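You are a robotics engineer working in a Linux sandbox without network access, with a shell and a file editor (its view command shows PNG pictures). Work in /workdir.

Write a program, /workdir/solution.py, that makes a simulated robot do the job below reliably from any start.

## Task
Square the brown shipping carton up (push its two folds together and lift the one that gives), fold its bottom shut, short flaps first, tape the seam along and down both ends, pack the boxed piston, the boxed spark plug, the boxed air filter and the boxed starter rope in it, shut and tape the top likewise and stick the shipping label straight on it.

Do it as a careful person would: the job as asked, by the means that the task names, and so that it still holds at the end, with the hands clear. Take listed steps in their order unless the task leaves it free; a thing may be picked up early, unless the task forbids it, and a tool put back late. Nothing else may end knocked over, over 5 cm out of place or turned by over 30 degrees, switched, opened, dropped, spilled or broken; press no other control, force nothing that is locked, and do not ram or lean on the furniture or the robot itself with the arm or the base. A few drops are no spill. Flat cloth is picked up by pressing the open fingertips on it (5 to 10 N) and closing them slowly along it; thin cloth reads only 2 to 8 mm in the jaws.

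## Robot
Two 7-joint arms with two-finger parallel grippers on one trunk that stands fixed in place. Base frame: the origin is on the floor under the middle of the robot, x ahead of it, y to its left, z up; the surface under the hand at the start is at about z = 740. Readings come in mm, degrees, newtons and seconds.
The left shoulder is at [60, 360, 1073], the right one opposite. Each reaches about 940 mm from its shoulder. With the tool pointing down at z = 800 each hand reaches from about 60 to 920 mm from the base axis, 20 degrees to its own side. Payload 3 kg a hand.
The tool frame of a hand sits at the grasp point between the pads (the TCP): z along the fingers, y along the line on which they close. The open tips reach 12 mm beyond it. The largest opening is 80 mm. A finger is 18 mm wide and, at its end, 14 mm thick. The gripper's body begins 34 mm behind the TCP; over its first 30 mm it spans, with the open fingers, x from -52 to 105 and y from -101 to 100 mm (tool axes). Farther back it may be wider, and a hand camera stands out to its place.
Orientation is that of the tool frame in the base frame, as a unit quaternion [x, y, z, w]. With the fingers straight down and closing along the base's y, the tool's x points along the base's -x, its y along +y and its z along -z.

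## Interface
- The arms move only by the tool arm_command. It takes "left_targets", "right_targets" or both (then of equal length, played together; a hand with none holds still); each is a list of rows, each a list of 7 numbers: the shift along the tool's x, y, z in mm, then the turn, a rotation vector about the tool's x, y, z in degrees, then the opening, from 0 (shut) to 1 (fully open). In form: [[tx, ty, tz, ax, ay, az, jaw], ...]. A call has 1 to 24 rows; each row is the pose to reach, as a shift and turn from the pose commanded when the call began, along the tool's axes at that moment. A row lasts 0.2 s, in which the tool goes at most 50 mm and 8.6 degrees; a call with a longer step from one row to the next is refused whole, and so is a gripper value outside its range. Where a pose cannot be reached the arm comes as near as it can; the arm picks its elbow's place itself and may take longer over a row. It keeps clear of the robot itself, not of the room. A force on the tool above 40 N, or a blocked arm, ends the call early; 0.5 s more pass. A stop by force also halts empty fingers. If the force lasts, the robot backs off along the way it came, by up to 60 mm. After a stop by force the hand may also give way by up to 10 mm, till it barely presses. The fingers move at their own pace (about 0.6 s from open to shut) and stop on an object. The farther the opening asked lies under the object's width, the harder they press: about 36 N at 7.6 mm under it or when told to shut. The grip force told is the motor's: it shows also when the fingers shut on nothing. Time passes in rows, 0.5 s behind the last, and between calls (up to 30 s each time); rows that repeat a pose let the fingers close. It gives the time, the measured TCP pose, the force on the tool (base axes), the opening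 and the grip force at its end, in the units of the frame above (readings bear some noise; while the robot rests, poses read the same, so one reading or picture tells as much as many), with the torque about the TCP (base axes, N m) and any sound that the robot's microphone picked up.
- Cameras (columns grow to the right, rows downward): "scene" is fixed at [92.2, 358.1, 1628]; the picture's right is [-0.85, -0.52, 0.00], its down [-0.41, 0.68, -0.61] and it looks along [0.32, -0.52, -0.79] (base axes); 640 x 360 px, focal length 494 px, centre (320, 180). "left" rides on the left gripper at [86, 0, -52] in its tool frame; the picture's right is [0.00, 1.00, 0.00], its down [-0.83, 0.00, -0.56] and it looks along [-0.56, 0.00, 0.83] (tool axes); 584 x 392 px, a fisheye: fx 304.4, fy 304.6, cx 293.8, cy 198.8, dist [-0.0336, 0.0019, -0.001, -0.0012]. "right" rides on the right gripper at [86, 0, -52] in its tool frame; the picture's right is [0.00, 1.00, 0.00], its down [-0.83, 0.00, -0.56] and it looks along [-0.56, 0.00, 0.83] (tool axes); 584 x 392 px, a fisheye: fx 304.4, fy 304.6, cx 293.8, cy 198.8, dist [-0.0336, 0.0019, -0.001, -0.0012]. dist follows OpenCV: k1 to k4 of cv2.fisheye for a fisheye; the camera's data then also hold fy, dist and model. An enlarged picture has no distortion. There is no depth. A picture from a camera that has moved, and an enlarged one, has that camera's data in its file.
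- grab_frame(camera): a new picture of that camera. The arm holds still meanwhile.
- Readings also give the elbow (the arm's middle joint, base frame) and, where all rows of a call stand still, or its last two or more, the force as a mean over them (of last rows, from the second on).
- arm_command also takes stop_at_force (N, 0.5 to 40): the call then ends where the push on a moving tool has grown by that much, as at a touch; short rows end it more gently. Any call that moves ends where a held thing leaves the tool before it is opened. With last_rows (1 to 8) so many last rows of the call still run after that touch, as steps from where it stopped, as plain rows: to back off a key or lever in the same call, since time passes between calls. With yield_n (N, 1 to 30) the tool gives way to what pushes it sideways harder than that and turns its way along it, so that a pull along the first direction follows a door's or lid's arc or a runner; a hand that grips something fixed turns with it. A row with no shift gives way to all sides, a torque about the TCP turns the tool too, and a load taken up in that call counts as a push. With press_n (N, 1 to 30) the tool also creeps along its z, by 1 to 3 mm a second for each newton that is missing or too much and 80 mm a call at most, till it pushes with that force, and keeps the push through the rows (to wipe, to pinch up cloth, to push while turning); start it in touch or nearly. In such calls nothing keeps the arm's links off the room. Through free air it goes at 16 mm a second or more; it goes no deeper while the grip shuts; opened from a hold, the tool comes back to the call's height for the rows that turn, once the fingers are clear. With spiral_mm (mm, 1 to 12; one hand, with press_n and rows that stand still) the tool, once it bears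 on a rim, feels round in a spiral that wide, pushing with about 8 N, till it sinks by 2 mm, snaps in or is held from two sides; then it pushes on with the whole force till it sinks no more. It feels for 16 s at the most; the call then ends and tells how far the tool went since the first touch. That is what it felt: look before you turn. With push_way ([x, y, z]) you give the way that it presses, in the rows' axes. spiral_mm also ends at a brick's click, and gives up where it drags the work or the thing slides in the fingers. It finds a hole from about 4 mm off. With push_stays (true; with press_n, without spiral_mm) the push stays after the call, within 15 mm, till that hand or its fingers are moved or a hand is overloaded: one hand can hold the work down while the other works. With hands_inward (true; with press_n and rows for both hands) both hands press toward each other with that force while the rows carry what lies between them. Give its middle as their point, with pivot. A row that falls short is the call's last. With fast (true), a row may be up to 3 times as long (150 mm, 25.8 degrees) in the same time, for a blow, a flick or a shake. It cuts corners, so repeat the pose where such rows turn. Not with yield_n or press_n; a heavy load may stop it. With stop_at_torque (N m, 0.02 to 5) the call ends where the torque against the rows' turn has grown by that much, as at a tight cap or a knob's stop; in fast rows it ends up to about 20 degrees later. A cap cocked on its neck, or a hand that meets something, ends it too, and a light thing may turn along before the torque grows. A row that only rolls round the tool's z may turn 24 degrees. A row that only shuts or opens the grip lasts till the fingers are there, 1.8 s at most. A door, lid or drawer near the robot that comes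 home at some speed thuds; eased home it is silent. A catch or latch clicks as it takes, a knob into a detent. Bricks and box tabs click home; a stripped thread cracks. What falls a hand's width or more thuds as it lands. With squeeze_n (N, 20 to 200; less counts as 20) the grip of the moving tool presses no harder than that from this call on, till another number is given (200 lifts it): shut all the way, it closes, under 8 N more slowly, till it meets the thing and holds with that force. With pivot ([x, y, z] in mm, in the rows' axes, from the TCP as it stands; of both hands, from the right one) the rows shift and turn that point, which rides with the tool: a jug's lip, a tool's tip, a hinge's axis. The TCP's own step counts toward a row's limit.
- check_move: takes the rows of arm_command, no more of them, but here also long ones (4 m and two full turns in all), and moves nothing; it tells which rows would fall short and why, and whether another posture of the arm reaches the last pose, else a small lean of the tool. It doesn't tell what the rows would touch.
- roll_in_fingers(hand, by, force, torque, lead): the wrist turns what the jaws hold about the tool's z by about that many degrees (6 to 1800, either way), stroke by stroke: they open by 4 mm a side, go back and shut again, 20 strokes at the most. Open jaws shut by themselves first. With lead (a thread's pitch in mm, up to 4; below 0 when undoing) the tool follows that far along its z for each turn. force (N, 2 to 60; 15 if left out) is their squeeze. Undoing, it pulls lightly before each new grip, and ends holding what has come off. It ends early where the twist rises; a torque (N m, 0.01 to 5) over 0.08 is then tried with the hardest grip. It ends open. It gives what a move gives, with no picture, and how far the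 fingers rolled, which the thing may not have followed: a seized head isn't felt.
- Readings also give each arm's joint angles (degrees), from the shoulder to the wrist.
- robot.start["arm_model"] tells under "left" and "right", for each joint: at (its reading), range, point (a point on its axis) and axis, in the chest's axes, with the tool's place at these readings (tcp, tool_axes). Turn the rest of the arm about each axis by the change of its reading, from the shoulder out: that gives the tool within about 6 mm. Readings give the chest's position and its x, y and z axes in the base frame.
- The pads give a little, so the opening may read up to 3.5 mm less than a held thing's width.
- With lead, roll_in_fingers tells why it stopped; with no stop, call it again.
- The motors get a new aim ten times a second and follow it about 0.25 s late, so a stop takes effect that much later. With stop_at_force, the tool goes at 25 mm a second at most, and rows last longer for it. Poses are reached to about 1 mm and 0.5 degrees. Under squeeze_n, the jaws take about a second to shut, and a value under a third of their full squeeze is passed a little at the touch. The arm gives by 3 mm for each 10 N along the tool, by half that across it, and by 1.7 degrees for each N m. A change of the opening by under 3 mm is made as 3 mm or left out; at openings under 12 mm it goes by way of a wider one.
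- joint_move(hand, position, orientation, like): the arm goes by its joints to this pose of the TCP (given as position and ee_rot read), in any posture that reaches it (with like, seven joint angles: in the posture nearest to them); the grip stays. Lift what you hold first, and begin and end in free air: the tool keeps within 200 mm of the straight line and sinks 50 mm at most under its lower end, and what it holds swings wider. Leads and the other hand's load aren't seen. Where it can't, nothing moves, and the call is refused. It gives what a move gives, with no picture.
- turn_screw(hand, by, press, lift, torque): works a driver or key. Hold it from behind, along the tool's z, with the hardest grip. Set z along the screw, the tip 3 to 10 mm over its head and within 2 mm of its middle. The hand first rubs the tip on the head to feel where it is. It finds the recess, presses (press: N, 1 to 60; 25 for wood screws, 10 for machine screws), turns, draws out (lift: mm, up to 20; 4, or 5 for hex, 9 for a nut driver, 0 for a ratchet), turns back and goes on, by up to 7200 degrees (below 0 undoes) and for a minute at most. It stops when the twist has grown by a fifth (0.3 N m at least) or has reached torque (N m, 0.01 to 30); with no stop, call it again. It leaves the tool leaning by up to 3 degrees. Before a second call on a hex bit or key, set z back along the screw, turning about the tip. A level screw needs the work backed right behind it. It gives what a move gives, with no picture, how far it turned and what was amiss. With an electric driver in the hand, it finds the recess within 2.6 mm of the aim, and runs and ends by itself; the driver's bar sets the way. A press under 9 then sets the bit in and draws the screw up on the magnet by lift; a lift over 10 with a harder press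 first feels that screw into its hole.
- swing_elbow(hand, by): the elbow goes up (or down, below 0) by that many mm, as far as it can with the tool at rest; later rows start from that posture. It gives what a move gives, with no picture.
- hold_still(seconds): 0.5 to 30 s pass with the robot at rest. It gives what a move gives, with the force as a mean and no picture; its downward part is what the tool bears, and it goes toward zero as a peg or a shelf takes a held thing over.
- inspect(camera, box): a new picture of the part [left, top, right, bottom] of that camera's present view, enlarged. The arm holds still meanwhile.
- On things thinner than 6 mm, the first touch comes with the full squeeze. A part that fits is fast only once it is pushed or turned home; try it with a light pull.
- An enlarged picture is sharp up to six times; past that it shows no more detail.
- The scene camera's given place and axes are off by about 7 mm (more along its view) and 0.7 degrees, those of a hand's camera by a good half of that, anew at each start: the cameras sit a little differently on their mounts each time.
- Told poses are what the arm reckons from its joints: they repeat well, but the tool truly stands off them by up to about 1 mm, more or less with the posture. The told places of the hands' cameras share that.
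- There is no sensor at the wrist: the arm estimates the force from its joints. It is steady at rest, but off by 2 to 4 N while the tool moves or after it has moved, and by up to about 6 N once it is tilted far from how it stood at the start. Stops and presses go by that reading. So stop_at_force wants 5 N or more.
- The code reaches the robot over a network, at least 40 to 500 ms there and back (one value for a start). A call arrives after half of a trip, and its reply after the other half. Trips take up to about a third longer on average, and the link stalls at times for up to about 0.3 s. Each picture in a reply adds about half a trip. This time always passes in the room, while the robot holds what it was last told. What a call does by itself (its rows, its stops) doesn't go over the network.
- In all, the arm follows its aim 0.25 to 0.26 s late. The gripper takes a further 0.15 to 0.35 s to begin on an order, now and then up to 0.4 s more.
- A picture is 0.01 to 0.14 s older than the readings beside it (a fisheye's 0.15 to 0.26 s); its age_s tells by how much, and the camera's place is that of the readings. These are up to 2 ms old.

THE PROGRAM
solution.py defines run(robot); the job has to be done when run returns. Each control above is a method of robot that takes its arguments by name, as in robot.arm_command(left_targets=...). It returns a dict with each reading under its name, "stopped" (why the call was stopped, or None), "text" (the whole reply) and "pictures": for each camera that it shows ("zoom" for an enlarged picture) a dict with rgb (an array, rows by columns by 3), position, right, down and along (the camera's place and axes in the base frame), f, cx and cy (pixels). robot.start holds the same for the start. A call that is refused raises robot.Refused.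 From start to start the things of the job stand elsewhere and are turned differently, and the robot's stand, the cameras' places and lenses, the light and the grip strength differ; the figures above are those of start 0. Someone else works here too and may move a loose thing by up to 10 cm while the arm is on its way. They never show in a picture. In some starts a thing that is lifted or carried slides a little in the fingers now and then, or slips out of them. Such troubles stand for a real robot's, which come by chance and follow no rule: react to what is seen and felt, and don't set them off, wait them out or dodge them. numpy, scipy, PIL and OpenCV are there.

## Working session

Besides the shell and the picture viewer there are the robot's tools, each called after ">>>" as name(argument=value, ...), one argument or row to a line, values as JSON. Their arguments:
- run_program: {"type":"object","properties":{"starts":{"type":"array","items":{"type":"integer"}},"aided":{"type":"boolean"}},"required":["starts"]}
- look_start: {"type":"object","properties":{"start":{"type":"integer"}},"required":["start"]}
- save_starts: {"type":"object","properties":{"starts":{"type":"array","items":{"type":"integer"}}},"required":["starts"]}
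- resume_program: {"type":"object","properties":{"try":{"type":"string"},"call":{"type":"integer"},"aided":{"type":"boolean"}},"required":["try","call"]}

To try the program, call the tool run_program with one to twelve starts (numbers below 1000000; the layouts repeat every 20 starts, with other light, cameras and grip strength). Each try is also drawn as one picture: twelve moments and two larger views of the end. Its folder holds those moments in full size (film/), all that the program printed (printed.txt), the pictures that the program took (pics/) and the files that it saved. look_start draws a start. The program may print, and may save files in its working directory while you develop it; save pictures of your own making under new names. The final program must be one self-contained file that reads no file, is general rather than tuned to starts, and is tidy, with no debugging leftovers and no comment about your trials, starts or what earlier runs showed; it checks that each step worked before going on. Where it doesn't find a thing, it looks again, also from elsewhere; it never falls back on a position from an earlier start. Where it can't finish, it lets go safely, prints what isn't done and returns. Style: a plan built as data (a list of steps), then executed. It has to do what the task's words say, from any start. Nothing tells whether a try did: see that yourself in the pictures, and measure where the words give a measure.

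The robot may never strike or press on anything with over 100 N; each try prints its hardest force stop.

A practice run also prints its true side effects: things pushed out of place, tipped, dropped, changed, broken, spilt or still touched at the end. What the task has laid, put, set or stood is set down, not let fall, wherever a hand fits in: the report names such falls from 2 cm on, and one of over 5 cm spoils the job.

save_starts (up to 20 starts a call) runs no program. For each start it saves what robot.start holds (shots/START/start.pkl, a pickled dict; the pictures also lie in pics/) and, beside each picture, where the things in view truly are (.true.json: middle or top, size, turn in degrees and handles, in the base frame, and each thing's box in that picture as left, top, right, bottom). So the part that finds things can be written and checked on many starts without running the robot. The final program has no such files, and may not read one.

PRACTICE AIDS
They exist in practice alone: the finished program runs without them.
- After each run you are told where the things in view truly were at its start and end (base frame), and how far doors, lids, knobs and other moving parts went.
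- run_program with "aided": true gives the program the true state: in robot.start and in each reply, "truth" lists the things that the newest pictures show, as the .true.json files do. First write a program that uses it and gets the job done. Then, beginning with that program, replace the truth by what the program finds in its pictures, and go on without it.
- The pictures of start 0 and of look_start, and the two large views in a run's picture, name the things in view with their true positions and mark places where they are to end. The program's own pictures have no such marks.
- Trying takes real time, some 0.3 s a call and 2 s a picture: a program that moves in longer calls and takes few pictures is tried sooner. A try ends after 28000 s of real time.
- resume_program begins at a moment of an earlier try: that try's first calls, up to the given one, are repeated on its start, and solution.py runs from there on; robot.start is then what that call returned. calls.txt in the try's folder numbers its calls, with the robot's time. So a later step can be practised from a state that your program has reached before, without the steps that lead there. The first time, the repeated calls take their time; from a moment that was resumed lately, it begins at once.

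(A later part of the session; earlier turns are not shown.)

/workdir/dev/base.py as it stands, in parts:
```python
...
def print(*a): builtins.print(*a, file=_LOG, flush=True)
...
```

```bash
cd /workdir; cat src/core.py
```

```text
"""Erects a shipping carton, packs it, tapes it shut and labels it. Lengths in mm, angles in degrees."""
from collections import namedtuple

import cv2
import numpy as np
from scipy.ndimage import map_coordinates
from scipy.optimize import least_squares
from scipy.spatial.transform import Rotation

# ---------------------------------------------------------------- geometry

X, Y, Z = np.eye(3)
SIDES = ('left', 'right')
TABLE = 740.0
TIP, TIP_X, TIP_Y = 12.4, 8.7, 13.5     # a fingertip's reach past the TCP, half width and thickness


class Trouble(Exception):
    """Something did not go as planned."""


def vec(*values):
    return np.array(values, float)


def unit(v):
    return v / np.linalg.norm(v)


def sin(angle):
    return np.sin(np.radians(angle))


def cos(angle):
    return np.cos(np.radians(angle))


def heading(yaw):
    return vec(cos(yaw), sin(yaw), 0)


def yaw_of(v):
    return np.degrees(np.arctan2(v[1], v[0]))


def wrap(angle, period=360):
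    return (angle + period / 2) % period - period / 2


def level(p, z):
    return vec(p[0], p[1], z)


def turn(axis, angle):
    return Rotation.from_rotvec(unit(axis) * np.radians(angle)).as_matrix()


def tool_axes(along, camera):
    """Orientation with the fingers along one direction and the camera's side toward another."""
    z = unit(along)
    x = unit(camera - z * (camera @ z))
    return np.column_stack([x, np.cross(z, x), z])


class Pose(namedtuple('Pose', 'p R jaw')):
    """Place, orientation and opening of a hand."""

    def by(self, shift):
        return self._replace(p=self.p + shift)

    def at(self, z):
        return self._replace(p=level(self.p, z))

    def opened(self, jaw):
        return self._replace(jaw=jaw)

    def gap(self, other):
        return np.linalg.norm(other.p - self.p), np.degrees(Rotation.from_matrix(self.R.T @ other.R).magnitude())

    def toward(self, other, steps):
        twist = Rotation.from_matrix(self.R.T @ other.R).as_rotvec()
        return [Pose(self.p + k * (other.p - self.p), self.R @ Rotation.from_rotvec(k * twist).as_matrix(), other.jaw)
                for k in np.arange(1, steps + 1) / steps]


def steps_between(a, b, mm, degrees):
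    length, angle = a.gap(b)
    return int(np.ceil(max(1, length / mm, angle / degrees)))


def on_wall(point, normal, back, tilt, jaw):
    """Both fingertips set edge-on against a wall, the hand coming from `back` and leaning off the wall by tilt."""
    R = tool_axes(-back * cos(tilt) - normal * sin(tilt), normal * cos(tilt) - back * sin(tilt))
    return Pose(point - R @ vec(TIP_X * np.clip((tilt - 90) / 5, -1, 1), 0, TIP), R, jaw)


# ---------------------------------------------------------------- arms

class Arm:
    """Kinematics of one arm for many postures at once; foretells how it follows a path."""

    def __init__(self, start, side):
        model, chest = start['arm_model'][side], vec(*start['chest position'])
        self.at = vec(*model['at'])
        self.low, self.high = np.array(model['range'], float).T
        self.points = np.array(model['point']) + chest
        self.axes = np.array([unit(vec(*axis)) for axis in model['axis']])
        self.tcp, self.R = vec(*model['tcp']) + chest, np.array(model['tool_axes']).T

    def forward(self, Q):
        R, shift, points, axes = np.tile(np.eye(3), (len(Q), 1, 1)), 0, [], []
        for i in range(7):
            points.append(R @ self.points[i] + shift)
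            axes.append(R @ self.axes[i])
            R = R @ Rotation.from_rotvec(np.radians(Q[:, i:i + 1] - self.at[i]) * self.axes[i]).as_matrix()
            shift = points[-1] - R @ self.points[i]
        return R @ self.tcp + shift, R @ self.R, np.stack(points, 1), np.stack(axes, 1)

    def step(self, Q, pose, damping=1e-5):
        p, R, points, axes = self.forward(Q)
        error = np.c_[(pose.p - p) / 1000, Rotation.from_matrix(pose.R @ R.transpose(0, 2, 1)).as_rotvec()]
        J = np.concatenate([np.cross(axes, p[:, None] - points) / 1000, axes], 2)
        change = np.degrees(J @ np.linalg.solve(J.transpose(0, 2, 1) @ J + damping * np.eye(6), error[..., None]))[..., 0]
        size = abs(change).max(1)
        return Q + change * np.minimum(1, 25 / (size + 1e-9))[:, None], size

    def balls(self, Q):
        """The links as balls: centres (posture, ball, xyz) and radii."""
        p, R, points, axes = self.forward(Q)
        rods = [(points[:, 1], points[:, 2], 68, 5), (points[:, 3] - 40 * axes[:, 3], points[:, 3] + 40 * axes[:, 3], 60, 2),
                (points[:, 4] - 384 * axes[:, 4], points[:, 4], 60, 7),
                (points[:, 4] - 45 * axes[:, 5], points[:, 4] + 45 * axes[:, 5], 55, 2),
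                (p + R @ vec(0, 0, -245), p + R @ vec(0, 0, -125), 50, 3),
                (p + R @ vec(0, -72, -68), p + R @ vec(0, 72, -68), 34, 4),
                (p + R @ vec(-40, 0, -64), p + R @ vec(96, 0, -64), 24, 3)]
        centres = [a + k * (b - a) for a, b, _, n in rods for k in np.linspace(0, 1, n)]
        return np.stack(centres, 1), np.repeat([rod[2] for rod in rods], [rod[3] for rod in rods])

    def comfort(self, Q, avoid):
        """Margin to joint ends, wrist singularity, table, side wall, mast and the balls in `avoid`."""
        centres, radii = self.balls(Q)
        elbow, wrist = centres[:, 5:7].mean(1), centres[:, 14:16]
        margins = [np.minimum(Q - self.low, self.high - Q).min(1), Q[:, 5] - 3, (elbow[:, 2] - 1020) / 4,
                   (480 - elbow[:, 1]) / 3, (wrist[..., 2].min(1) - 820) / 2,
                   (np.hypot(centres[..., 0], centres[..., 1]) - radii - 60).min(1) / 3]
        if avoid is not None:
            apart = np.linalg.norm(centres[:, :, None] - avoid[0], axis=3) - radii[:, None] - avoid[1]
            margins.append(apart.min((1, 2)) / 3)
        return np.min(margins, 0)

    def follow(self, Q, path, avoid=None):
        """Postures at the path's poses, with the least and the mean comfort on the way."""
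        trace, margins = [Q], [self.comfort(Q, avoid)]
        for a, b in zip(path, path[1:]):
            for pose in a.toward(b, steps_between(a, b, 25, 6)):
                Q, size = self.step(Q, pose)
                Q, rest = self.step(Q, pose)
                margins.append(np.min([self.comfort(Q, avoid), 45 - 1.2 * size, 40 - 10 * rest], 0))
            trace.append(Q)
        return np.stack(trace, 1), np.min(margins, 0), np.mean(margins, 0)

    def best_posture(self, path, now, avoid=None):
        Q = np.random.default_rng(0).uniform([-70, -20, -70, 70, -130, 10, -190], [70, 50, 70, 160, 130, 150, 100], (120, 7))
        for i in range(30):
            Q, size = self.step(Q, path[0], 1e-2 if i < 15 else 1e-5)
            Q = np.clip(Q, self.low, self.high)
        Q = Q[size < .1]
        if not len(Q):
            return now, -99
        _, least, mean = self.follow(Q, path, avoid)
        best = np.argmax(np.minimum(least, 22) + .05 * mean - .015 * abs(Q[:, 2]) - .015 * abs(Q - now).max(1))
        return Q[best], least[best]


class Hands:
    """Moves the hands along poses given in the base frame."""

    def __init__(self, robot):
        self.robot, self.reply = robot, robot.start
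        self.arms = {side: Arm(robot.start, side) for side in SIDES}
        self.aim = {side: self.pose(side) for side in SIDES}

    def pose(self, side):
        R = Rotation.from_quat(self.reply[side + '_ee_rot']).as_matrix()
        return Pose(vec(*self.reply[side + '_position']), R, self.reply[side + '_gripper_width'])

    def force(self, side):
        return vec(*self.reply[side + '_wrist_force'])

    def joints(self, side):
        return vec(*self.reply[side + '_joint angles'])

    def adopt(self, side):
        self.aim[side] = self.pose(side).opened(self.aim[side].jaw)

    def move(self, speed=45, spin=8, touch=None, loose=False, **paths):
        """Plays the hands' paths together, at most `speed` mm and `spin` degrees a row.

        With `touch` (N) the move ends at a contact and tells so. With `loose` it goes on where
        something leaves the fingers. Any other stop is Trouble.
        """
        sides = list(paths)
        rows, last = [], [self.aim[side] for side in sides]
        for poses in zip(*paths.values()):
            n = max(steps_between(a, b, speed, spin) for a, b in zip(last, poses))
            rows += zip(*(a.toward(b, n) for a, b in zip(last, poses)))
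            last = poses
        while rows:
            starts = [self.aim[side] for side in sides]
            n = next((i for i, row in enumerate(rows[:24]) if any(a.gap(b)[1] > 150 for a, b in zip(starts, row))), 24)
            call, rows = rows[:n], rows[n:]
            args = {'stop_at_force': touch} if touch else {}
            for side, start, poses in zip(sides, starts, zip(*call)):
                args[side + '_targets'] = [np.r_[start.R.T @ (q.p - start.p), Rotation.from_matrix(start.R.T @ q.R).as_rotvec(degrees=True),
                                                 np.clip(q.jaw / 80, 0, 1)].tolist() for q in poses]
                self.aim[side] = poses[-1]
            self.reply = self.robot.arm_command(**args)
            why = self.reply['stopped'] or ('out of reach' if 'out of reach' in self.reply['text'] else None)
            if why:
                for side in sides:
                    self.adopt(side)
                if touch and 'as much as was asked' in why:
                    return True
                if not (loose and 'left the tool' in why):
                    raise Trouble(why)
                rest = [call[-1]] + rows
                return self.move(speed, spin, touch, loose, **dict(zip(sides, zip(*rest))))
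        return False

    def go(self, side, *path, **options):
        return self.move(**{side: path}, **options)

    def both(self, *pairs, **options):
        return self.move(**dict(zip(SIDES, zip(*pairs))), **options)

    def shift(self, side, by, **options):
        return self.go(side, self.aim[side].by(by), **options)

    def set_jaw(self, side, jaw, rows=4):
        self.go(side, *[self.aim[side].opened(jaw)] * rows, loose=True)

    def ready(self, side, path, avoid=None):
        """Brings a raised hand to the path's first pose, in a posture from which the arm can follow the rest."""
        arm, now = self.arms[side], self.joints(side)
        if avoid is None:
            other = SIDES[side == 'left']
            centres, radii = self.arms[other].balls(self.joints(other)[None])
            avoid = centres[0], radii
        direct = arm.follow(now[None], [self.aim[side], *path], avoid)[1][0]
        if direct < 14:
            posture, margin = arm.best_posture(path, now, avoid)
            if max(direct, margin) < 0:
                raise Trouble(f'the {side} arm has no posture for this')
            if margin > direct + 3:
                self.reply = self.robot.joint_move(hand=side, position=path[0].p.tolist(), like=posture.tolist(),
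                                                   orientation=Rotation.from_matrix(path[0].R).as_quat().tolist())
                self.adopt(side)
                if self.reply['stopped']:
                    raise Trouble(self.reply['stopped'])
                if abs(self.aim[side].jaw - path[0].jaw) < 1 and max(self.aim[side].gap(path[0])) < 3:
                    return
        self.go(side, path[0])
```

```bash
cd /workdir; cat src/skills.py; cat tmp/r.py; cat src/dbg.py; cat src/eyes_truth.py; cat src/mk
```

```text
# ---------------------------------------------------------------- the job

LENGTH, WIDTH, WALL, FLAP, BOARD = 240.0, 170.0, 102.0, 85.0, 3.5     # between the hinges
ON_FLAPS, UPRIGHT = TABLE + FLAP + WALL / 2, TABLE + BOARD + WALL / 2   # heights of the walls' middle
HIGH = 1130.0                                                           # clears all that is on the table
SQUARE_YAW, TAPING_YAW = 270.0, 230.0
GRIP_TILT = 22.0
PARKED = {'left': Pose(vec(430, 300, HIGH), tool_axes(-Z, -X), 80), 'right': Pose(vec(430, -520, HIGH), tool_axes(-Z, -X), 80)}


class Carton(namedtuple('Carton', 'c yaw')):
    """The erected carton: middle of its walls and the heading of its length, toward the right hand."""

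    @property
    def along(self):
        return heading(self.yaw)

    @property
    def across(self):
        return heading(self.yaw + 90)

    @property
    def top(self):
        return self.c + (WALL / 2 + BOARD) * Z

    def short_hinge(self, outward):
        return self.c + outward * LENGTH / 2 + (WALL / 2 - 4) * Z

    def long_hinge(self, outward):
        return self.c + outward * WIDTH / 2 + WALL / 2 * Z


class Job:
    def __init__(self, robot):
        self.hands = Hands(robot)
        self.eyes = Eyes(robot, self.hands)
        self.place = self.carton = self.gun_rest = None

    # ------------------------------------------------------------ small moves

    def lift(self, *sides, speed=35):
        paths = {side: [self.hands.aim[side].at(max(HIGH, self.hands.aim[side].p[2]))] for side in sides}
        self.hands.move(speed=speed, loose=True, **paths)

    def park(self, side):
        if max(self.hands.aim[side].gap(PARKED[side])) > 5:
            self.hands.ready(side, [PARKED[side]])

    def ready_both(self, pairs):
        for side, path in zip(SIDES, zip(*pairs)):
            self.hands.ready(side, [path[0].at(HIGH), *path])

    def see_carton(self, z, state):
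        self.carton = self.eyes.carton(Carton(level(self.carton.c, z), self.carton.yaw), state)
        return self.carton

    # ------------------------------------------------------------ erecting

    def survey(self):
        edge = self.eyes.survey()
        self.place = vec(420 + (edge - 230) * 2 / 3, -200, 0)

    def square_up(self):
        """Squeezes the folds together, lifts the one that gives and bends the tube past square, so that it stays."""
        hands = self.hands
        front, yaw = self.eyes.flat_carton()
        u = heading(yaw)
        fold = level(front - LENGTH / 2 * u, TABLE + BOARD)

        def pair(angle, slide, left_tilt, squeeze, right_tilt, press=0):
            low = fold + slide * u
            inset = squeeze / 2 - BOARD * sin(angle)
            left = on_wall(low + inset * u + (2 * TIP_X * sin(left_tilt) - .5) * Z, -u, Z, left_tilt, 36)
            edge = low + (LENGTH - inset + WIDTH * cos(angle)) * u + (WIDTH * sin(angle) + BOARD - press) * Z
            right = on_wall(edge, u, Z, -right_tilt, 36)
            return left, right.by(8.4 * right.R[:, 2])

        wide = pair(2, 0, 3, -20, 12)
        rising = [pair(*stage) for stage in [
            (2, 0, 3, 22, 12), (7, 0, 3, 22, 12), (12, 0, 3, 18, 12), (20, 8, 3, 12, 14), (30, 16, 3, 10, 18), (45, 40, 3, 8, 24),
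            (60, 70, 14, 6, 30), (75, 90, 28, 4, 38), (84, 100, 34, 2, 44, 3), (90, 100, 34, 0, 46, 6)]]
        over = [pair(angle, 100, 0, 0, 46, 6)[1] for angle in (100, 110, 120, 128, 138)]
        self.ready_both([wide] + rising)
        hands.both([pose.by(40 * Z) for pose in wide], speed=35)
        hands.both(wide, speed=6)
        hands.both(rising[0], speed=3)
        note(self, 'squeezed')
        hands.both(rising[1], speed=2)
        hands.both(*rising[2:], speed=5, spin=2)
        note(self, 'risen')
        hands.shift('left', -30 * u + 10 * Z, speed=5)
        hands.shift('left', -110 * u + 230 * Z, speed=30)
        hands.go('right', *over[:-1], speed=6)
        hands.go('right', over[-1], touch=10)
        note(self, 'over')
        hands.go('right', *[pair(angle, 100, 0, 0, 46)[1] for angle in (125, 110, 95, 80)], speed=8)
        hands.shift('right', 50 * u + 60 * Z, speed=15)
        self.lift('right')
        self.carton = Carton(level(front + 95 * u, TABLE + WIDTH / 2 + BOARD), yaw % 360)

    def clasp(self, c, yaw, roll, tilt, offset, jaw, squeeze=12):
        """Both hands on the end walls; roll and offset (across, up) turn with the carton about its length."""
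        along = heading(yaw)
        back = turn(along, -roll) @ Z
        middle = c + offset[0] * np.cross(back, along) + offset[1] * back
        return [on_wall(middle + side * (LENGTH / 2 + BOARD - squeeze / 2) * along, side * along, back, tilt, jaw) for side in (-1, 1)]

    def transport(self, stages, offset, jaw):
        """Clasps the carton at the first stage (middle, yaw, roll, tilt), carries it through the others and lets go."""
        hands = self.hands
        pairs = [self.clasp(*stage, offset, jaw) for stage in stages]
        wide, free = (self.clasp(*stage, offset, jaw, -36) for stage in (stages[0], stages[-1]))
        self.ready_both([wide, *pairs, free])
        hands.both([pose.by(30 * Z) for pose in wide], speed=35)
        hands.both(wide, speed=15)
        hands.both(pairs[0], speed=4)
        note(self, 'clasped')
        hands.both(*pairs[1:-1], speed=14, spin=5)
        hands.both(pairs[-1], speed=4)
        note(self, 'set down')
        hands.both(free, speed=6)
        self.lift(*SIDES)

    def stand_up(self):
        """Stands the tube on its top flaps at the work place."""
        tube = self.see_carton(self.carton.c[2], 'lying')
        goal = level(self.place, ON_FLAPS)
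        self.transport([(tube.c, tube.yaw, -25, 55), (tube.c + 70 * Z, tube.yaw, -25, 55), (goal + 55 * Z, SQUARE_YAW, 5, 60),
                        (goal + 55 * Z, SQUARE_YAW, 35, 65), (goal + 35 * Z, SQUARE_YAW, 65, 68), (goal + 10 * Z, SQUARE_YAW, 65, 68),
                        (goal - Z, SQUARE_YAW, 65, 68)], (6, 47), 28)
        self.carton = Carton(goal, SQUARE_YAW)

    def swivel(self, z, state, yaw):
        """Brings the carton to the work place, with its length along yaw."""
        carton, goal = self.see_carton(z, state), level(self.place, z)
        self.transport([(carton.c, carton.yaw, 0, 25), (carton.c + 4 * Z, carton.yaw, 0, 25),
                        ((carton.c + goal) / 2 + 4 * Z, (carton.yaw + yaw) / 2, 0, 25), (goal + 4 * Z, yaw, 0, 25), (goal, yaw, 0, 25)], (0, 28), 50)
        self.carton = Carton(goal, yaw)

    def turn_upright(self):
        """Rolls the carton over, onto its taped bottom."""
        carton, goal = self.see_carton(ON_FLAPS, 'shut'), level(self.place, UPRIGHT)
        high = level(self.place, ON_FLAPS + 55)
        self.transport([(carton.c, carton.yaw, 0, 47), (carton.c + 40 * Z, carton.yaw, 0, 47)]
                       + [(high, SQUARE_YAW, roll, 55 + roll / 3) for roll in range(0, 181, 30)]
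                       + [(goal + 10 * Z, SQUARE_YAW, 180, 118), (goal - Z, SQUARE_YAW, 180, 118)], (0, -22), 36)
        self.carton = Carton(goal, SQUARE_YAW)

    # ------------------------------------------------------------ flaps

    def tip_flap(self, hinge, inward, R, final):
        """Sets the shut fingertips on a standing flap's edge and leads it inward along its arc."""
        def on_edge(angle, lift=0):
            edge = hinge + FLAP * (Z * cos(angle) + inward * sin(angle)) + BOARD * (Z * sin(angle) - inward * cos(angle) / 2)
            return Pose(edge - 7 * inward * sin(angle) ** 8 + (TIP + lift) * Z, R, 0)

        hands = self.hands
        hands.ready('right', [on_edge(0).at(max(HIGH, on_edge(0, 40).p[2])), on_edge(0), on_edge(final)])
        hands.go('right', on_edge(0, 25), speed=35)
        hands.go('right', on_edge(0, 5), speed=8)
        if not hands.go('right', on_edge(0, -7), touch=5):
            raise Trouble('the fingers missed the edge of a flap')
        note(self, 'edge')
        hands.go('right', *[on_edge(angle, lift) for angle, lift in ((5, -2), (10, -2), (20, -1), (30, 0))], speed=5)
        hands.go('right', *[on_edge(angle) for angle in np.linspace(40, final, 5)], speed=8)
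        note(self, 'tipped')
        hands.go('right', *[on_edge(angle, 5) for angle in (70, 55, 40)], on_edge(40, 45), speed=18)

    def crease_flap(self, hinge, inward, R):
        """Leads a half folded short flap into the carton and pinches it against its wall, so that it springs back to level."""
        def leading(angle, reach=48, off=0):
            face = hinge + reach * (Z * cos(angle) + inward * sin(angle)) + (BOARD + off) * (Z * sin(angle) - inward * cos(angle))
            return Pose(face - inward * (28 + TIP_Y * np.clip((95 - angle) / 10, 0, 1)) + TIP * Z, R, 56)

        def pinch(jaw):
            return Pose(hinge + inward * (jaw / 2 - BOARD) + (TIP - 41) * Z, R, jaw)

        hands = self.hands
        first = leading(35, off=8)
        hands.go('right', first.at(hands.aim['right'].p[2]), first, speed=20)
        hands.go('right', *[leading(angle) for angle in (45, 60, 75, 85, 95, 110, 125)], leading(138, 50), speed=7, loose=True)
        note(self, 'led')
        hands.go('right', pinch(40), pinch(40), pinch(30), pinch(30), pinch(23), pinch(23), pinch(23), speed=6, loose=True)
        note(self, 'pinched')
        hands.go('right', *[pinch(56).by(-4 * inward)] * 3, pinch(56).by(-4 * inward + 45 * Z), speed=12, loose=True)
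        hands.shift('right', 110 * Z, speed=30)

    def fold_short_flaps(self, z):
        self.park('left')
        for end, state in ((1, 'open'), (-1, 'one short')):
            carton = self.see_carton(z, state)
            outward, R = end * carton.along, tool_axes(-Z, -carton.across)
            hinge = carton.short_hinge(outward) + 27 * carton.across
            self.tip_flap(hinge, -outward, R, 80)
            self.crease_flap(hinge, -outward, R)
            self.lift('right')

    def fold_long_flaps(self, z):
        self.park('left')
        carton = self.see_carton(z, 'shorts')
        for side in (-1, 1):
            outward = side * carton.across
            self.tip_flap(carton.long_hinge(outward), -outward, tool_axes(-Z, -carton.across), 88)
        self.lift('right')

    # ------------------------------------------------------------ taping

    @staticmethod
    def gun_grip(axes):
        """The hand's orientation on the handle; axes: toward the roller, toward the roll's side, across."""
        return axes @ tool_axes(vec(sin(GRIP_TILT), 0, -cos(GRIP_TILT)), X)

    def take_gun(self):
        hands = self.hands
        grip, yaw = self.eyes.gun()
        pose = Pose(grip, self.gun_grip(turn(Z, yaw)), 46)
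        hands.ready('right', [pose.at(HIGH), pose])
        hands.go('right', pose.by(40 * Z), speed=35)
        hands.go('right', pose, speed=8)
        hands.set_jaw('right', 0, 6)
        note(self, 'gun')
        self.gun_rest = pose.opened(0)
        hands.shift('right', 60 * Z, speed=10)
        hands.go('right', hands.aim['right'].at(HIGH + 80), speed=25)

    def put_gun_back(self):
        hands, rest = self.hands, self.gun_rest
        hands.ready('right', [rest.at(HIGH + 80), rest])
        hands.go('right', rest.by(30 * Z), speed=25)
        hands.go('right', rest.by(-3 * Z), touch=6)
        note(self, 'gun down')
        hands.set_jaw('right', 46)
        hands.shift('right', 40 * Z, speed=12)
        self.lift('right')

    def tape(self, z):
        hands = self.hands
        carton = self.see_carton(z, 'longs')
        t, side = carton.along, -carton.across
        self.take_gun()

        def roller(l, height, lean):
            nose = -(Z * cos(lean) + t * sin(lean))
            trail = Z * sin(lean) - t * cos(lean)
            axes = np.column_stack([nose, trail, np.cross(nose, trail)])
            return Pose(carton.top + l * t + height * Z + axes @ vec(-177, 32, 0), self.gun_grip(axes), 0)

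        def holder(point, back, jaw):
            R = tool_axes(-Z * cos(27) - back * sin(27), back)
            return Pose(point - R @ vec(TIP_X, 0, TIP), R, jaw)

        route = [roller(-190, 60, 0), roller(-160, -60, 0), roller(-135, 12, 0), roller(-80, 12, 0), roller(0, 12, 15),
                 roller(135, 12, 55), roller(135, -80, 55), roller(160, -80, 25), roller(200, 60, 25)]
        hands.ready('right', route)
        arm = hands.arms['right']
        centres, radii = arm.balls(arm.follow(hands.joints('right')[None], route[:4])[0][0])
        straddle = holder(carton.top + 60 * t, unit(side + t), 80)
        aside = holder(carton.top + 15 * t + 64 * side, side, 30)
        hands.ready('left', [straddle.by(150 * side).at(HIGH), straddle.by(90 * Z), straddle, aside],
                    (centres.reshape(-1, 3), np.tile(radii, len(centres))))
        hands.go('left', straddle.by(90 * Z), straddle.by(65 * Z), speed=30)
        hands.go('left', straddle.by(10 * Z), speed=8)
        hands.go('left', straddle.by(-7 * Z), speed=3)
        note(self, 'held')
        hands.go('right', roller(-160, -60, 0), roller(-145, -60, 0), speed=20)
        hands.go('right', roller(-128, -60, 0), speed=2)
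        note(self, 'on wall')
        hands.go('right', roller(-128, -3, 0), roller(-129, 5, 0), roller(-127, 10, 0), roller(-120, 10, 0), roller(-100, 9, 0), roller(-80, 8, 0), speed=5)
        note(self, 'on top')
        hands.go('left', straddle.by(25 * Z), aside.by(25 * Z), aside.by(8 * Z), speed=15, spin=6)
        hands.go('left', aside.by(-8 * Z), speed=3)
        note(self, 'aside')
        hands.go('right', roller(0, 8, 15), roller(112, 8, 55), speed=8, spin=2.5)
        note(self, 'end', 'z1')
        hands.go('right', roller(122, 9, 55), roller(130, 6, 55), roller(133, 0, 55), roller(132, -10, 55), speed=3)
        note(self, 'corner')
        hands.go('right', roller(132, -80, 55), speed=6)
        note(self, 'down', 'z2')
        for lean in (45, 38, 30, 20):
            hands.go('right', roller(120 + max(12, 26 * cos(lean) - 11 * sin(lean)), -80, lean), speed=3, spin=2)
            note(self, lean)
        note(self, 'cut', 'z3')
        hands.go('right', roller(170, -75, 20), speed=4)
        note(self, 'off', 'z4')

def run(robot):
    job = start_job(robot)
    play(job, [('survey',), ('square_up',), ('stand_up',), ('fold_short_flaps', ON_FLAPS), ('swivel', ON_FLAPS, 'shorts', TAPING_YAW), ('fold_long_flaps', ON_FLAPS), ('tape', ON_FLAPS)])
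import pickle, builtins, traceback
from PIL import Image
np.set_printoptions(precision=1, suppress=True, linewidth=200)
_LOG = open('log.txt', 'w')
def log(*a): builtins.print(*a, file=_LOG, flush=True)
def truth(rep):
    t = rep.get('truth')
    if isinstance(t, dict): t = t['things']
    return {x['name']: x for x in t or []}
def angles(T):
    c = T.get('brown shipping carton')
    return (f"{c['centre']} {c['yaw']:.0f} {c['tilt']} " if c else '') + ' '.join(sorted(''.join(w[0] for w in n.split()[3:]).rstrip('f') + f"={t['now']:.0f}" for n, t in T.items() if 'now' in t and n.split()[3:] not in (['back', 'wall'],) and (abs(t['now']) > 3.5)))
class Spy:
    def __init__(s, robot):
        s._r = robot; s.start = dict(robot.start); s.Refused = robot.Refused; s.n = 0
        if 'arm_model' not in s.start: s.start['arm_model'] = MODEL['arm_model']; s.start['chest position'] = MODEL['chest position']
    def __getattr__(s, k):
        f = getattr(s._r, k)
        def call(**kw):
            r = f(**kw); s.n += 1
            if k == 'joint_move': log('   jm', kw['hand'], vec(*r[kw['hand'] + '_joint angles']).round())
            for l in r['text'].split('\n'):
                if l and (('heard' in l) or 'leant' in l or 'out of reach' in l): log('   >', l[:150])
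            if r.get('stopped') and 'as much as' not in r['stopped']: log('   STOP', r['stopped'][:110])
            return r
        return call
NOTE = True
def note(job, tag, name=None, at=None):
    h = job.hands; r = h.reply; s = f"[{r['time']:.0f}] {tag}"
    for side in SIDES:
        if h.aim[side].p[2] < HIGH - 5 or h.aim[side].jaw == 0: s += f" | {side[0]} d{h.pose(side).p - h.aim[side].p} F{h.force(side)} w{r[side + '_gripper_width']}"
    if NOTE:
        rep = h.robot.grab_frame(camera='scene'); s += ' | ' + angles(truth(rep))
        if name:
            pic = rep['pictures']['scene']; d = (job.carton.c if at is None else at) - pic['position']; k = pic['f'] / (d @ pic['along'])
            u, v, w = pic['cx'] + k * (d @ pic['right']), pic['cy'] + k * (d @ pic['down']), 220 * k
            z = h.robot.inspect(camera='scene', box=[int(max(0, u - w)), int(max(0, v - w)), int(min(640, u + w)), int(min(360, v + w))])
            Image.fromarray(z['pictures']['zoom']['rgb']).save(name + '.png')
    log(s)
def start_job(robot):
    job = Job(Spy(robot))
    for side in SIDES:
        if job.hands.reply[side + '_finger_force'] > 15: job.hands.aim[side] = job.hands.aim[side].opened(0)
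    return job
def play(job, steps):
    for name, *args in steps:
        log('==', name, *args, f'(call +{job.hands.robot.n})')
        try: getattr(job, name)(*args)
        except Exception:
            log(traceback.format_exc()[-700:]); break

CAMERA_AT = vec(86, 0, -52)
CAMERA_AXES = np.column_stack([Y, vec(-.827, 0, -.562), vec(-.562, 0, .827)])
def looking(eye, target, down):
    z = unit(target - eye); y = unit(down - z * (down @ z))
    R = np.column_stack([np.cross(y, z), y, z]) @ CAMERA_AXES.T
    return Pose(eye - R @ CAMERA_AT, R, 80)
class Eyes:
    def __init__(self, robot, hands):
        self.robot, self.hands, self.n = robot, hands, 0
    def shot(self, side, pose, tag):
        self.hands.ready(side, [pose])
        rep = self.robot.grab_frame(camera=side); T = truth(rep); self.n += 1
        pickle.dump((rep['pictures'][side], T, self.hands.pose(side)._asdict()), open(f'v{self.n:02d}_{tag}.pkl', 'wb'))
        return T
    def survey(self):
        T = self.shot('right', looking(vec(450, -480, 1230), vec(500, -480, 740), X), 'survey')
        self.shot('left', looking(vec(480, 200, 1230), vec(530, 200, 740), X), 'survey')
        return T['red tape gun']['centre'][0] - 214
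    def flat_carton(self):
        T = self.shot('right', looking(vec(460, -200, 1230), vec(510, -200, 740), X), 'flat'); c = T['brown shipping carton']
        return vec(*c['centre']), c['yaw']
    def carton(self, guess, state):
        T = self.shot('right', looking(level(guess.c - 50 * X, 1300), guess.c + 100 * Z, X), state.replace(' ', '_')); log('   saw', angles(T))
        g = lambda n: vec(*T['brown shipping carton' + n]['centre']) if 'brown shipping carton' + n in T else None
        if g(' left wall') is not None and g(' right wall') is not None: c = (g(' left wall') + g(' right wall')) / 2
        elif g('') is not None and g(' back wall') is not None: c = (g('') + g(' back wall')) / 2
        else: c = vec(*T['brown shipping carton inside']['top'])
        yaw = (T.get('brown shipping carton') or T['brown shipping carton inside'])['yaw']
        log('   off', c - guess.c, wrap(yaw - guess.yaw, 180))
        return Carton(level(c, guess.c[2]), guess.yaw + wrap(yaw - guess.yaw, 180))
    def gun(self):
        g = self.shot('right', looking(vec(470, -510, 1200), vec(520, -510, 740), X), 'gun')['red tape gun']
        return vec(*g['centre']) + turn(Z, g['yaw']) @ vec(-37.1, -16.9, 0), g['yaw']

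#!/bin/bash
# usage: src/mk eyesfile runfile
cd /workdir; cat src/core.py dev/model.py src/dbg.py src/$1 src/skills.py $2 > solution.py; python3 -m py_compile solution.py && echo ok
```

>>> run_program(
  starts=[3],
  aided=true,
)

```text
start 3: the program ran to its end; ended at 22 s after 12 calls; force stops 1, the hardest at 45 N; side effects: none; picture: runs/028_start3/film.png
truly, at the start (base frame, mm): brown shipping carton middle [505.0, -54.0, 742.0], turned -82.0 degrees; boxed piston middle [410.0, 161.0, 768.0], turned -121.0 degrees; brown shipping carton inside top [461.0, -61.0, 828.0], turned -82.0 degrees; boxed spark plug middle [430.0, 283.0, 753.0], turned 68.0 degrees; boxed air filter middle [533.0, 198.0, 757.0], turned -176.0 degrees; boxed starter rope middle [553.0, 120.0, 755.0], turned 91.0 degrees; shipping label middle [633.0, 239.0, 815.0], turned -87.0 degrees; brown shipping carton back top flap middle [623.0, -209.0, 752.0], turned to 0.0 degrees (shut 90.0, open 0.0); brown shipping carton back wall middle [530.0, -222.0, 752.0], turned to 178.0 degrees (shut 90.0, open 0.0); label feeder middle [659.0, 240.0, 777.0], turned -87.0 degrees; brown shipping carton front top flap middle [598.0, -41.0, 742.0], turned to 0.0 degrees (shut 90.0, open 0.0); brown shipping carton back bottom flap middle [437.0, -236.0, 752.0], turned to 0.0 degrees (shut 90.0, open 0.0); brown shipping carton left top flap middle [589.0, -7.0, 749.0], turned to 0.0 degrees (shut 90.0, open 0.0); brown shipping carton left wall middle [500.0, -19.0, 749.0], turned to 2.0 degrees (shut 90.0, open 0.0); brown shipping carton front bottom flap middle [413.0, -68.0, 742.0], turned to 0.0 degrees (shut 90.0, open 0.0); brown shipping carton left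 bottom flap middle [411.0, -32.0, 749.0], turned to 0.0 degrees (shut 90.0, open 0.0)
truly, at the end (base frame, mm): brown shipping carton middle [505.0, -54.0, 742.0], turned -82.0 degrees; boxed piston middle [410.0, 161.0, 768.0], turned -121.0 degrees; brown shipping carton inside top [461.0, -61.0, 828.0], turned -82.0 degrees; boxed spark plug middle [430.0, 283.0, 753.0], turned 68.0 degrees; boxed air filter middle [533.0, 198.0, 757.0], turned -176.0 degrees; boxed starter rope middle [553.0, 118.0, 755.0], turned 93.0 degrees; shipping label middle [633.0, 239.0, 815.0], turned -87.0 degrees; red tape gun middle [544.0, -456.0, 769.0], turned 2.0 degrees; brown shipping carton left wall middle [500.0, -19.0, 749.0], turned to 2.0 degrees (shut 90.0, open 0.0); brown shipping carton right wall middle [535.0, -257.0, 745.0], turned to 2.0 degrees (shut 90.0, open 0.0); brown shipping carton left bottom flap middle [411.0, -32.0, 749.0], turned to 0.0 degrees (shut 90.0, open 0.0); brown shipping carton left top flap middle [589.0, -7.0, 749.0], turned to 0.0 degrees (shut 90.0, open 0.0); brown shipping carton right bottom flap middle [446.0, -270.0, 745.0], turned to -0.0 degrees (shut 90.0, open 0.0); brown shipping carton back wall middle [530.0, -222.0, 752.0], turned to 178.0 degrees (shut 90.0, open 0.0); brown shipping carton right top flap middle [624.0, -244.0, 745.0], turned to -0.0 degrees (shut 90.0, open 0.0); brown shipping carton back bottom flap middle [437.0, -236.0, 752.0], turned to 0.0 degrees (shut 90.0, open 0.0)
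truly, parts that move: brown shipping carton back top flap turns from 90 (shut) to 0 (open) degrees: 0 at the start, 0 to 0 on the way, 0 at the end; brown shipping carton back wall turns from 90 (shut) to 0 (open) degrees: 178 at the start, 178 to 178 on the way, 178 at the end; brown shipping carton front top flap turns from 90 (shut) to 0 (open) degrees: 0 at the start, 0 to 0 on the way, 0 at the end; brown shipping carton back bottom flap turns from 90 (shut) to 0 (open) degrees: 0 at the start, 0 to 0 on the way, 0 at the end; brown shipping carton left top flap turns from 90 (shut) to 0 (open) degrees: 0 at the start, 0 to 0 on the way, 0 at the end; brown shipping carton left wall turns from 90 (shut) to 0 (open) degrees: 2 at the start, 2 to 2 on the way, 2 at the end; brown shipping carton front bottom flap turns from 90 (shut) to 0 (open) degrees: 0 at the start, 0 to 0 on the way, 0 at the end; brown shipping carton left bottom flap turns from 90 (shut) to 0 (open) degrees: 0 at the start, 0 to 0 on the way, 0 at the end
```

```bash
cd /workdir; dev/lg 40 200; cat runs/028_start3/calls.txt | cut -c1-200; cat tmp/lay.py; python3 tmp/lay.py
```

```text
runs/028_start3
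== survey (call +0)
== square_up (call +4)
   jm left [ 73. -13. -38. 122.  -7.  67. -44.]
   jm right [-27. -15.  29. 125.  -5.  67. -95.]
   STOP stopped in row 7 (left hand): the force on the tool passed its limit at 45 N (the readings are from after the 
Traceback (most recent call last):
  File "solution.py", line 312, in play
    try: getattr(job, name)(*args)
         ~~~~~~~~~~~~~~~~~~^^^^^^^
  File "solution.py", line 434, in square_up
    hands.both(wide, speed=6)
    ~~~~~~~~~~^^^^^^^^^^^^^^^
  File "solution.py", line 234, in both
    return self.move(**dict(zip(SIDES, zip(*pairs))), **options)
           ~~~~~~~~~^^^^^^^^^^^^^^^^^^^^^^^^^^^^^^^^^^^^^^^^^^^^
  File "solution.py", line 225, in move
    raise Trouble(why)
<run_path>.Trouble: stopped in row 7 (left hand): the force on the tool passed its limit at 45 N (the readings are from after the stop); the commanded pose is now the measured one

1 2.2 s arm_command
2 2.4 s grab_frame
3 4.0 s arm_command
4 4.2 s grab_frame
5 6.3 s arm_command
6 6.4 s grab_frame
7 9.7 s joint_move
8 11.5 s arm_command
9 15.2 s joint_move
10 16.6 s arm_command
11 19.4 s arm_command
12 21.5 s arm_command
import json,glob
for s in range(20):
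    T={}
    for f in glob.glob(f'shots/{s}/pics/*.true.json'):
        d=json.load(open(f)); d=d['things'] if isinstance(d,dict) else d
        for t in d: T[t['name']]=t
    def g(n):
        t=[v for k,v in T.items() if k.endswith(n)]
        if not t: return '      -      '
        t=t[0]; c=t.get('centre') or t.get('top'); return '%4d,%4d,%4d'%(c[0],c[1],t.get('yaw',0))
    print(s,'|'.join(g(n) for n in ['tape gun','shipping carton','leaflet','piston','plug','filter','rope','label']))
print(list(T))
0       -      | 420,-132, -89| 779,-184, -82| 419, 200, -29| 392, 298,  90| 530,  92, 147| 361, 101,-157| 646, 185, -99
1  494,-506,   2| 370, -94, -80| 842,-188, -92| 414, 261, 123| 376, 151, -75| 515, 216,-117| 550,  36, -71| 659, 170,-106
2  444,-506,   2| 400,-113, -81| 759,-203,-102| 337,  72,-147| 286, 224, -74| 413, 319,-176| 450, 114,  18| 567, 167, -97
3       -      | 505, -54, -82|      -      | 410, 161,-121| 430, 283,  68| 533, 198,-176| 553, 120,  91| 633, 239, -87
4       -      | 589,-122, -97|      -      | 440,  63, 103| 629, 345, -25| 636, 242, 171| 528, 167, 108| 710,  98, -94
5       -      | 390, -67, -90| 785,-230, -96| 473, 143, -25| 376, 122,  89| 414, 241,-115| 507, 383, -95| 657, 142, -54
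6  544,-506,   2| 477,-141, -10|      -      | 421,  69, -45| 410, 267,-120| 545, 341, 159| 531, 146,-133| 703, 159, -86
7       -      | 630, -45, -90|      -      | 482, 267, -86| 600, 364, -82| 566, 221,-174| 736, 314,  76| 770, 200, -90
8       -      | 483,-115, -98|      -      | 358, 124,-129| 373, 234,-138| 535, 256,  11| 506,  74,  97| 654, 141, -59
9       -      | 602, -99,-119|      -      | 660, 317,  73| 414, 133, -86| 653, 166,-174| 535, 155,  61| 796,  69, -52
10       -      | 494, -84,-102| 827,-256, -86| 482, 272,  89| 484, 361,-106| 555, 142,  74| 447, 157,-144| 736,  59, -90
11       -      | 543,  16, -73| 914,-200, -87| 728,  46, 156| 396, 196, -42| 530, 336, -47| 552, 210, -86| 665, 265,-100
12       -      | 526,-108, -63|      -      | 702, 282,  49| 425, 104, 106| 627, 197,-174| 506, 104, 100| 733, 150, -77
13       -      | 580, -95, -90|      -      | 519, 248,-150| 625, 142,-115| 640, 289,-136| 502, 122, 109| 720, 150, -90
14  594,-506,   2| 669, -99, -94|      -      | 445, 160, 167| 452, 254,  89| 567, 220,-159| 549, 108,  12| 741, 195, -64
15       -      | 558, -82,-103|      -      | 438, 133, -67| 655, 300, 103| 556, 242,-158| 542, 113, -68| 760, 175, -74
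16  494,-506,   2| 429,-137, -95| 807,-297, -80| 339,  64, -28| 332, 168, 100| 539, 292,-178| 482, 113,  58| 686,  93, -66
17       -      | 485, -92, -84|      -      | 475, 125, -27| 471, 299,-166| 579, 263,  88| 575, 132,  79| 706, 104,-102
18       -      | 547,-132, -78|      -      | 510,  48,  49| 432, 210,  66| 686, 247,   5| 636, 109,-129| 752, 130, -95
19       -      | 625, -93,-107|      -      | 496, 128,  58| 448, 313, -64| 547, 308, 109| 579, 135,-175| 676, 148,-105
['brown shipping carton', 'boxed piston', 'brown shipping carton inside', 'boxed spark plug', 'boxed air filter', 'boxed starter rope', 'shipping label', 'label feeder', 'brown shipping carton back bottom flap', 'brown shipping carton back wall', 'brown shipping carton left bottom flap', 'brown shipping carton front bottom flap', 'brown shipping carton back top flap', 'brown shipping carton left wall', 'brown shipping carton front top flap', 'brown shipping carton left top flap']
```

```bash
cd /workdir; ls runs/028_start3 runs/028_start3/pics; cat dev/mv; python3 - <<'E'
import pickle,glob,numpy as np
from PIL import Image
ims=[]
for f in sorted(glob.glob('runs/028_start3/v*.pkl')):
    p,T,h=pickle.load(open(f,'rb')); ims.append(p['rgb']); print(f,[ (k,v.get('centre')) for k,v in T.items() if 'carton' not in k], [k for k in p])
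ims.append(np.zeros_like(ims[0]))
Image.fromarray(np.vstack([np.hstack(ims[:2]),np.hstack(ims[2:4])])).save('tmp/a.png')
E
```

```text
runs/028_start3:
calls.txt
film
film.png
log.txt
pics
printed.txt
solution.py
v01_survey.pkl
v02_survey.pkl
v03_flat.pkl

runs/028_start3/pics:
000_left.json
000_left.png
000_right.json
000_right.png
000_scene.json
000_scene.png
002_right.json
002_right.png
004_left.json
004_left.png
007_right.json
007_right.png
#!/bin/bash
cd /workdir; d=$(ls -d runs/* | tail -1); c=$1; s=$2; shift; shift; f=""; for x in "$@"; do f="$f $d/$x.png"; done; python3 tmp/mont.py tmp/a.png $c $s $f
runs/028_start3/v01_survey.pkl [('boxed piston', [410.0, 161.0, 768.0]), ('boxed spark plug', [430.0, 283.0, 753.0]), ('boxed air filter', [533.0, 198.0, 757.0]), ('boxed starter rope', [553.0, 120.0, 755.0]), ('shipping label', [633.0, 239.0, 815.0]), ('label feeder', [659.0, 240.0, 777.0]), ('red tape gun', [544.0, -456.0, 769.0])] ['position', 'right', 'down', 'along', 'f', 'cx', 'cy', 'fy', 'dist', 'model', 'age_s', 'rgb']
runs/028_start3/v02_survey.pkl [('boxed piston', [410.0, 161.0, 768.0]), ('boxed spark plug', [430.0, 283.0, 753.0]), ('boxed air filter', [533.0, 198.0, 757.0]), ('boxed starter rope', [553.0, 120.0, 755.0]), ('shipping label', [633.0, 239.0, 815.0]), ('red tape gun', [544.0, -456.0, 769.0]), ('label feeder', [659.0, 240.0, 777.0])] ['position', 'right', 'down', 'along', 'f', 'cx', 'cy', 'fy', 'dist', 'model', 'age_s', 'rgb']
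runs/028_start3/v03_flat.pkl [('boxed piston', [410.0, 161.0, 768.0]), ('boxed spark plug', [430.0, 283.0, 753.0]), ('boxed air filter', [533.0, 198.0, 757.0]), ('boxed starter rope', [553.0, 120.0, 755.0]), ('shipping label', [633.0, 239.0, 815.0]), ('label feeder', [659.0, 240.0, 777.0])] ['position', 'right', 'down', 'along', 'f', 'cx', 'cy', 'fy', 'dist', 'model', 'age_s', 'rgb']
```

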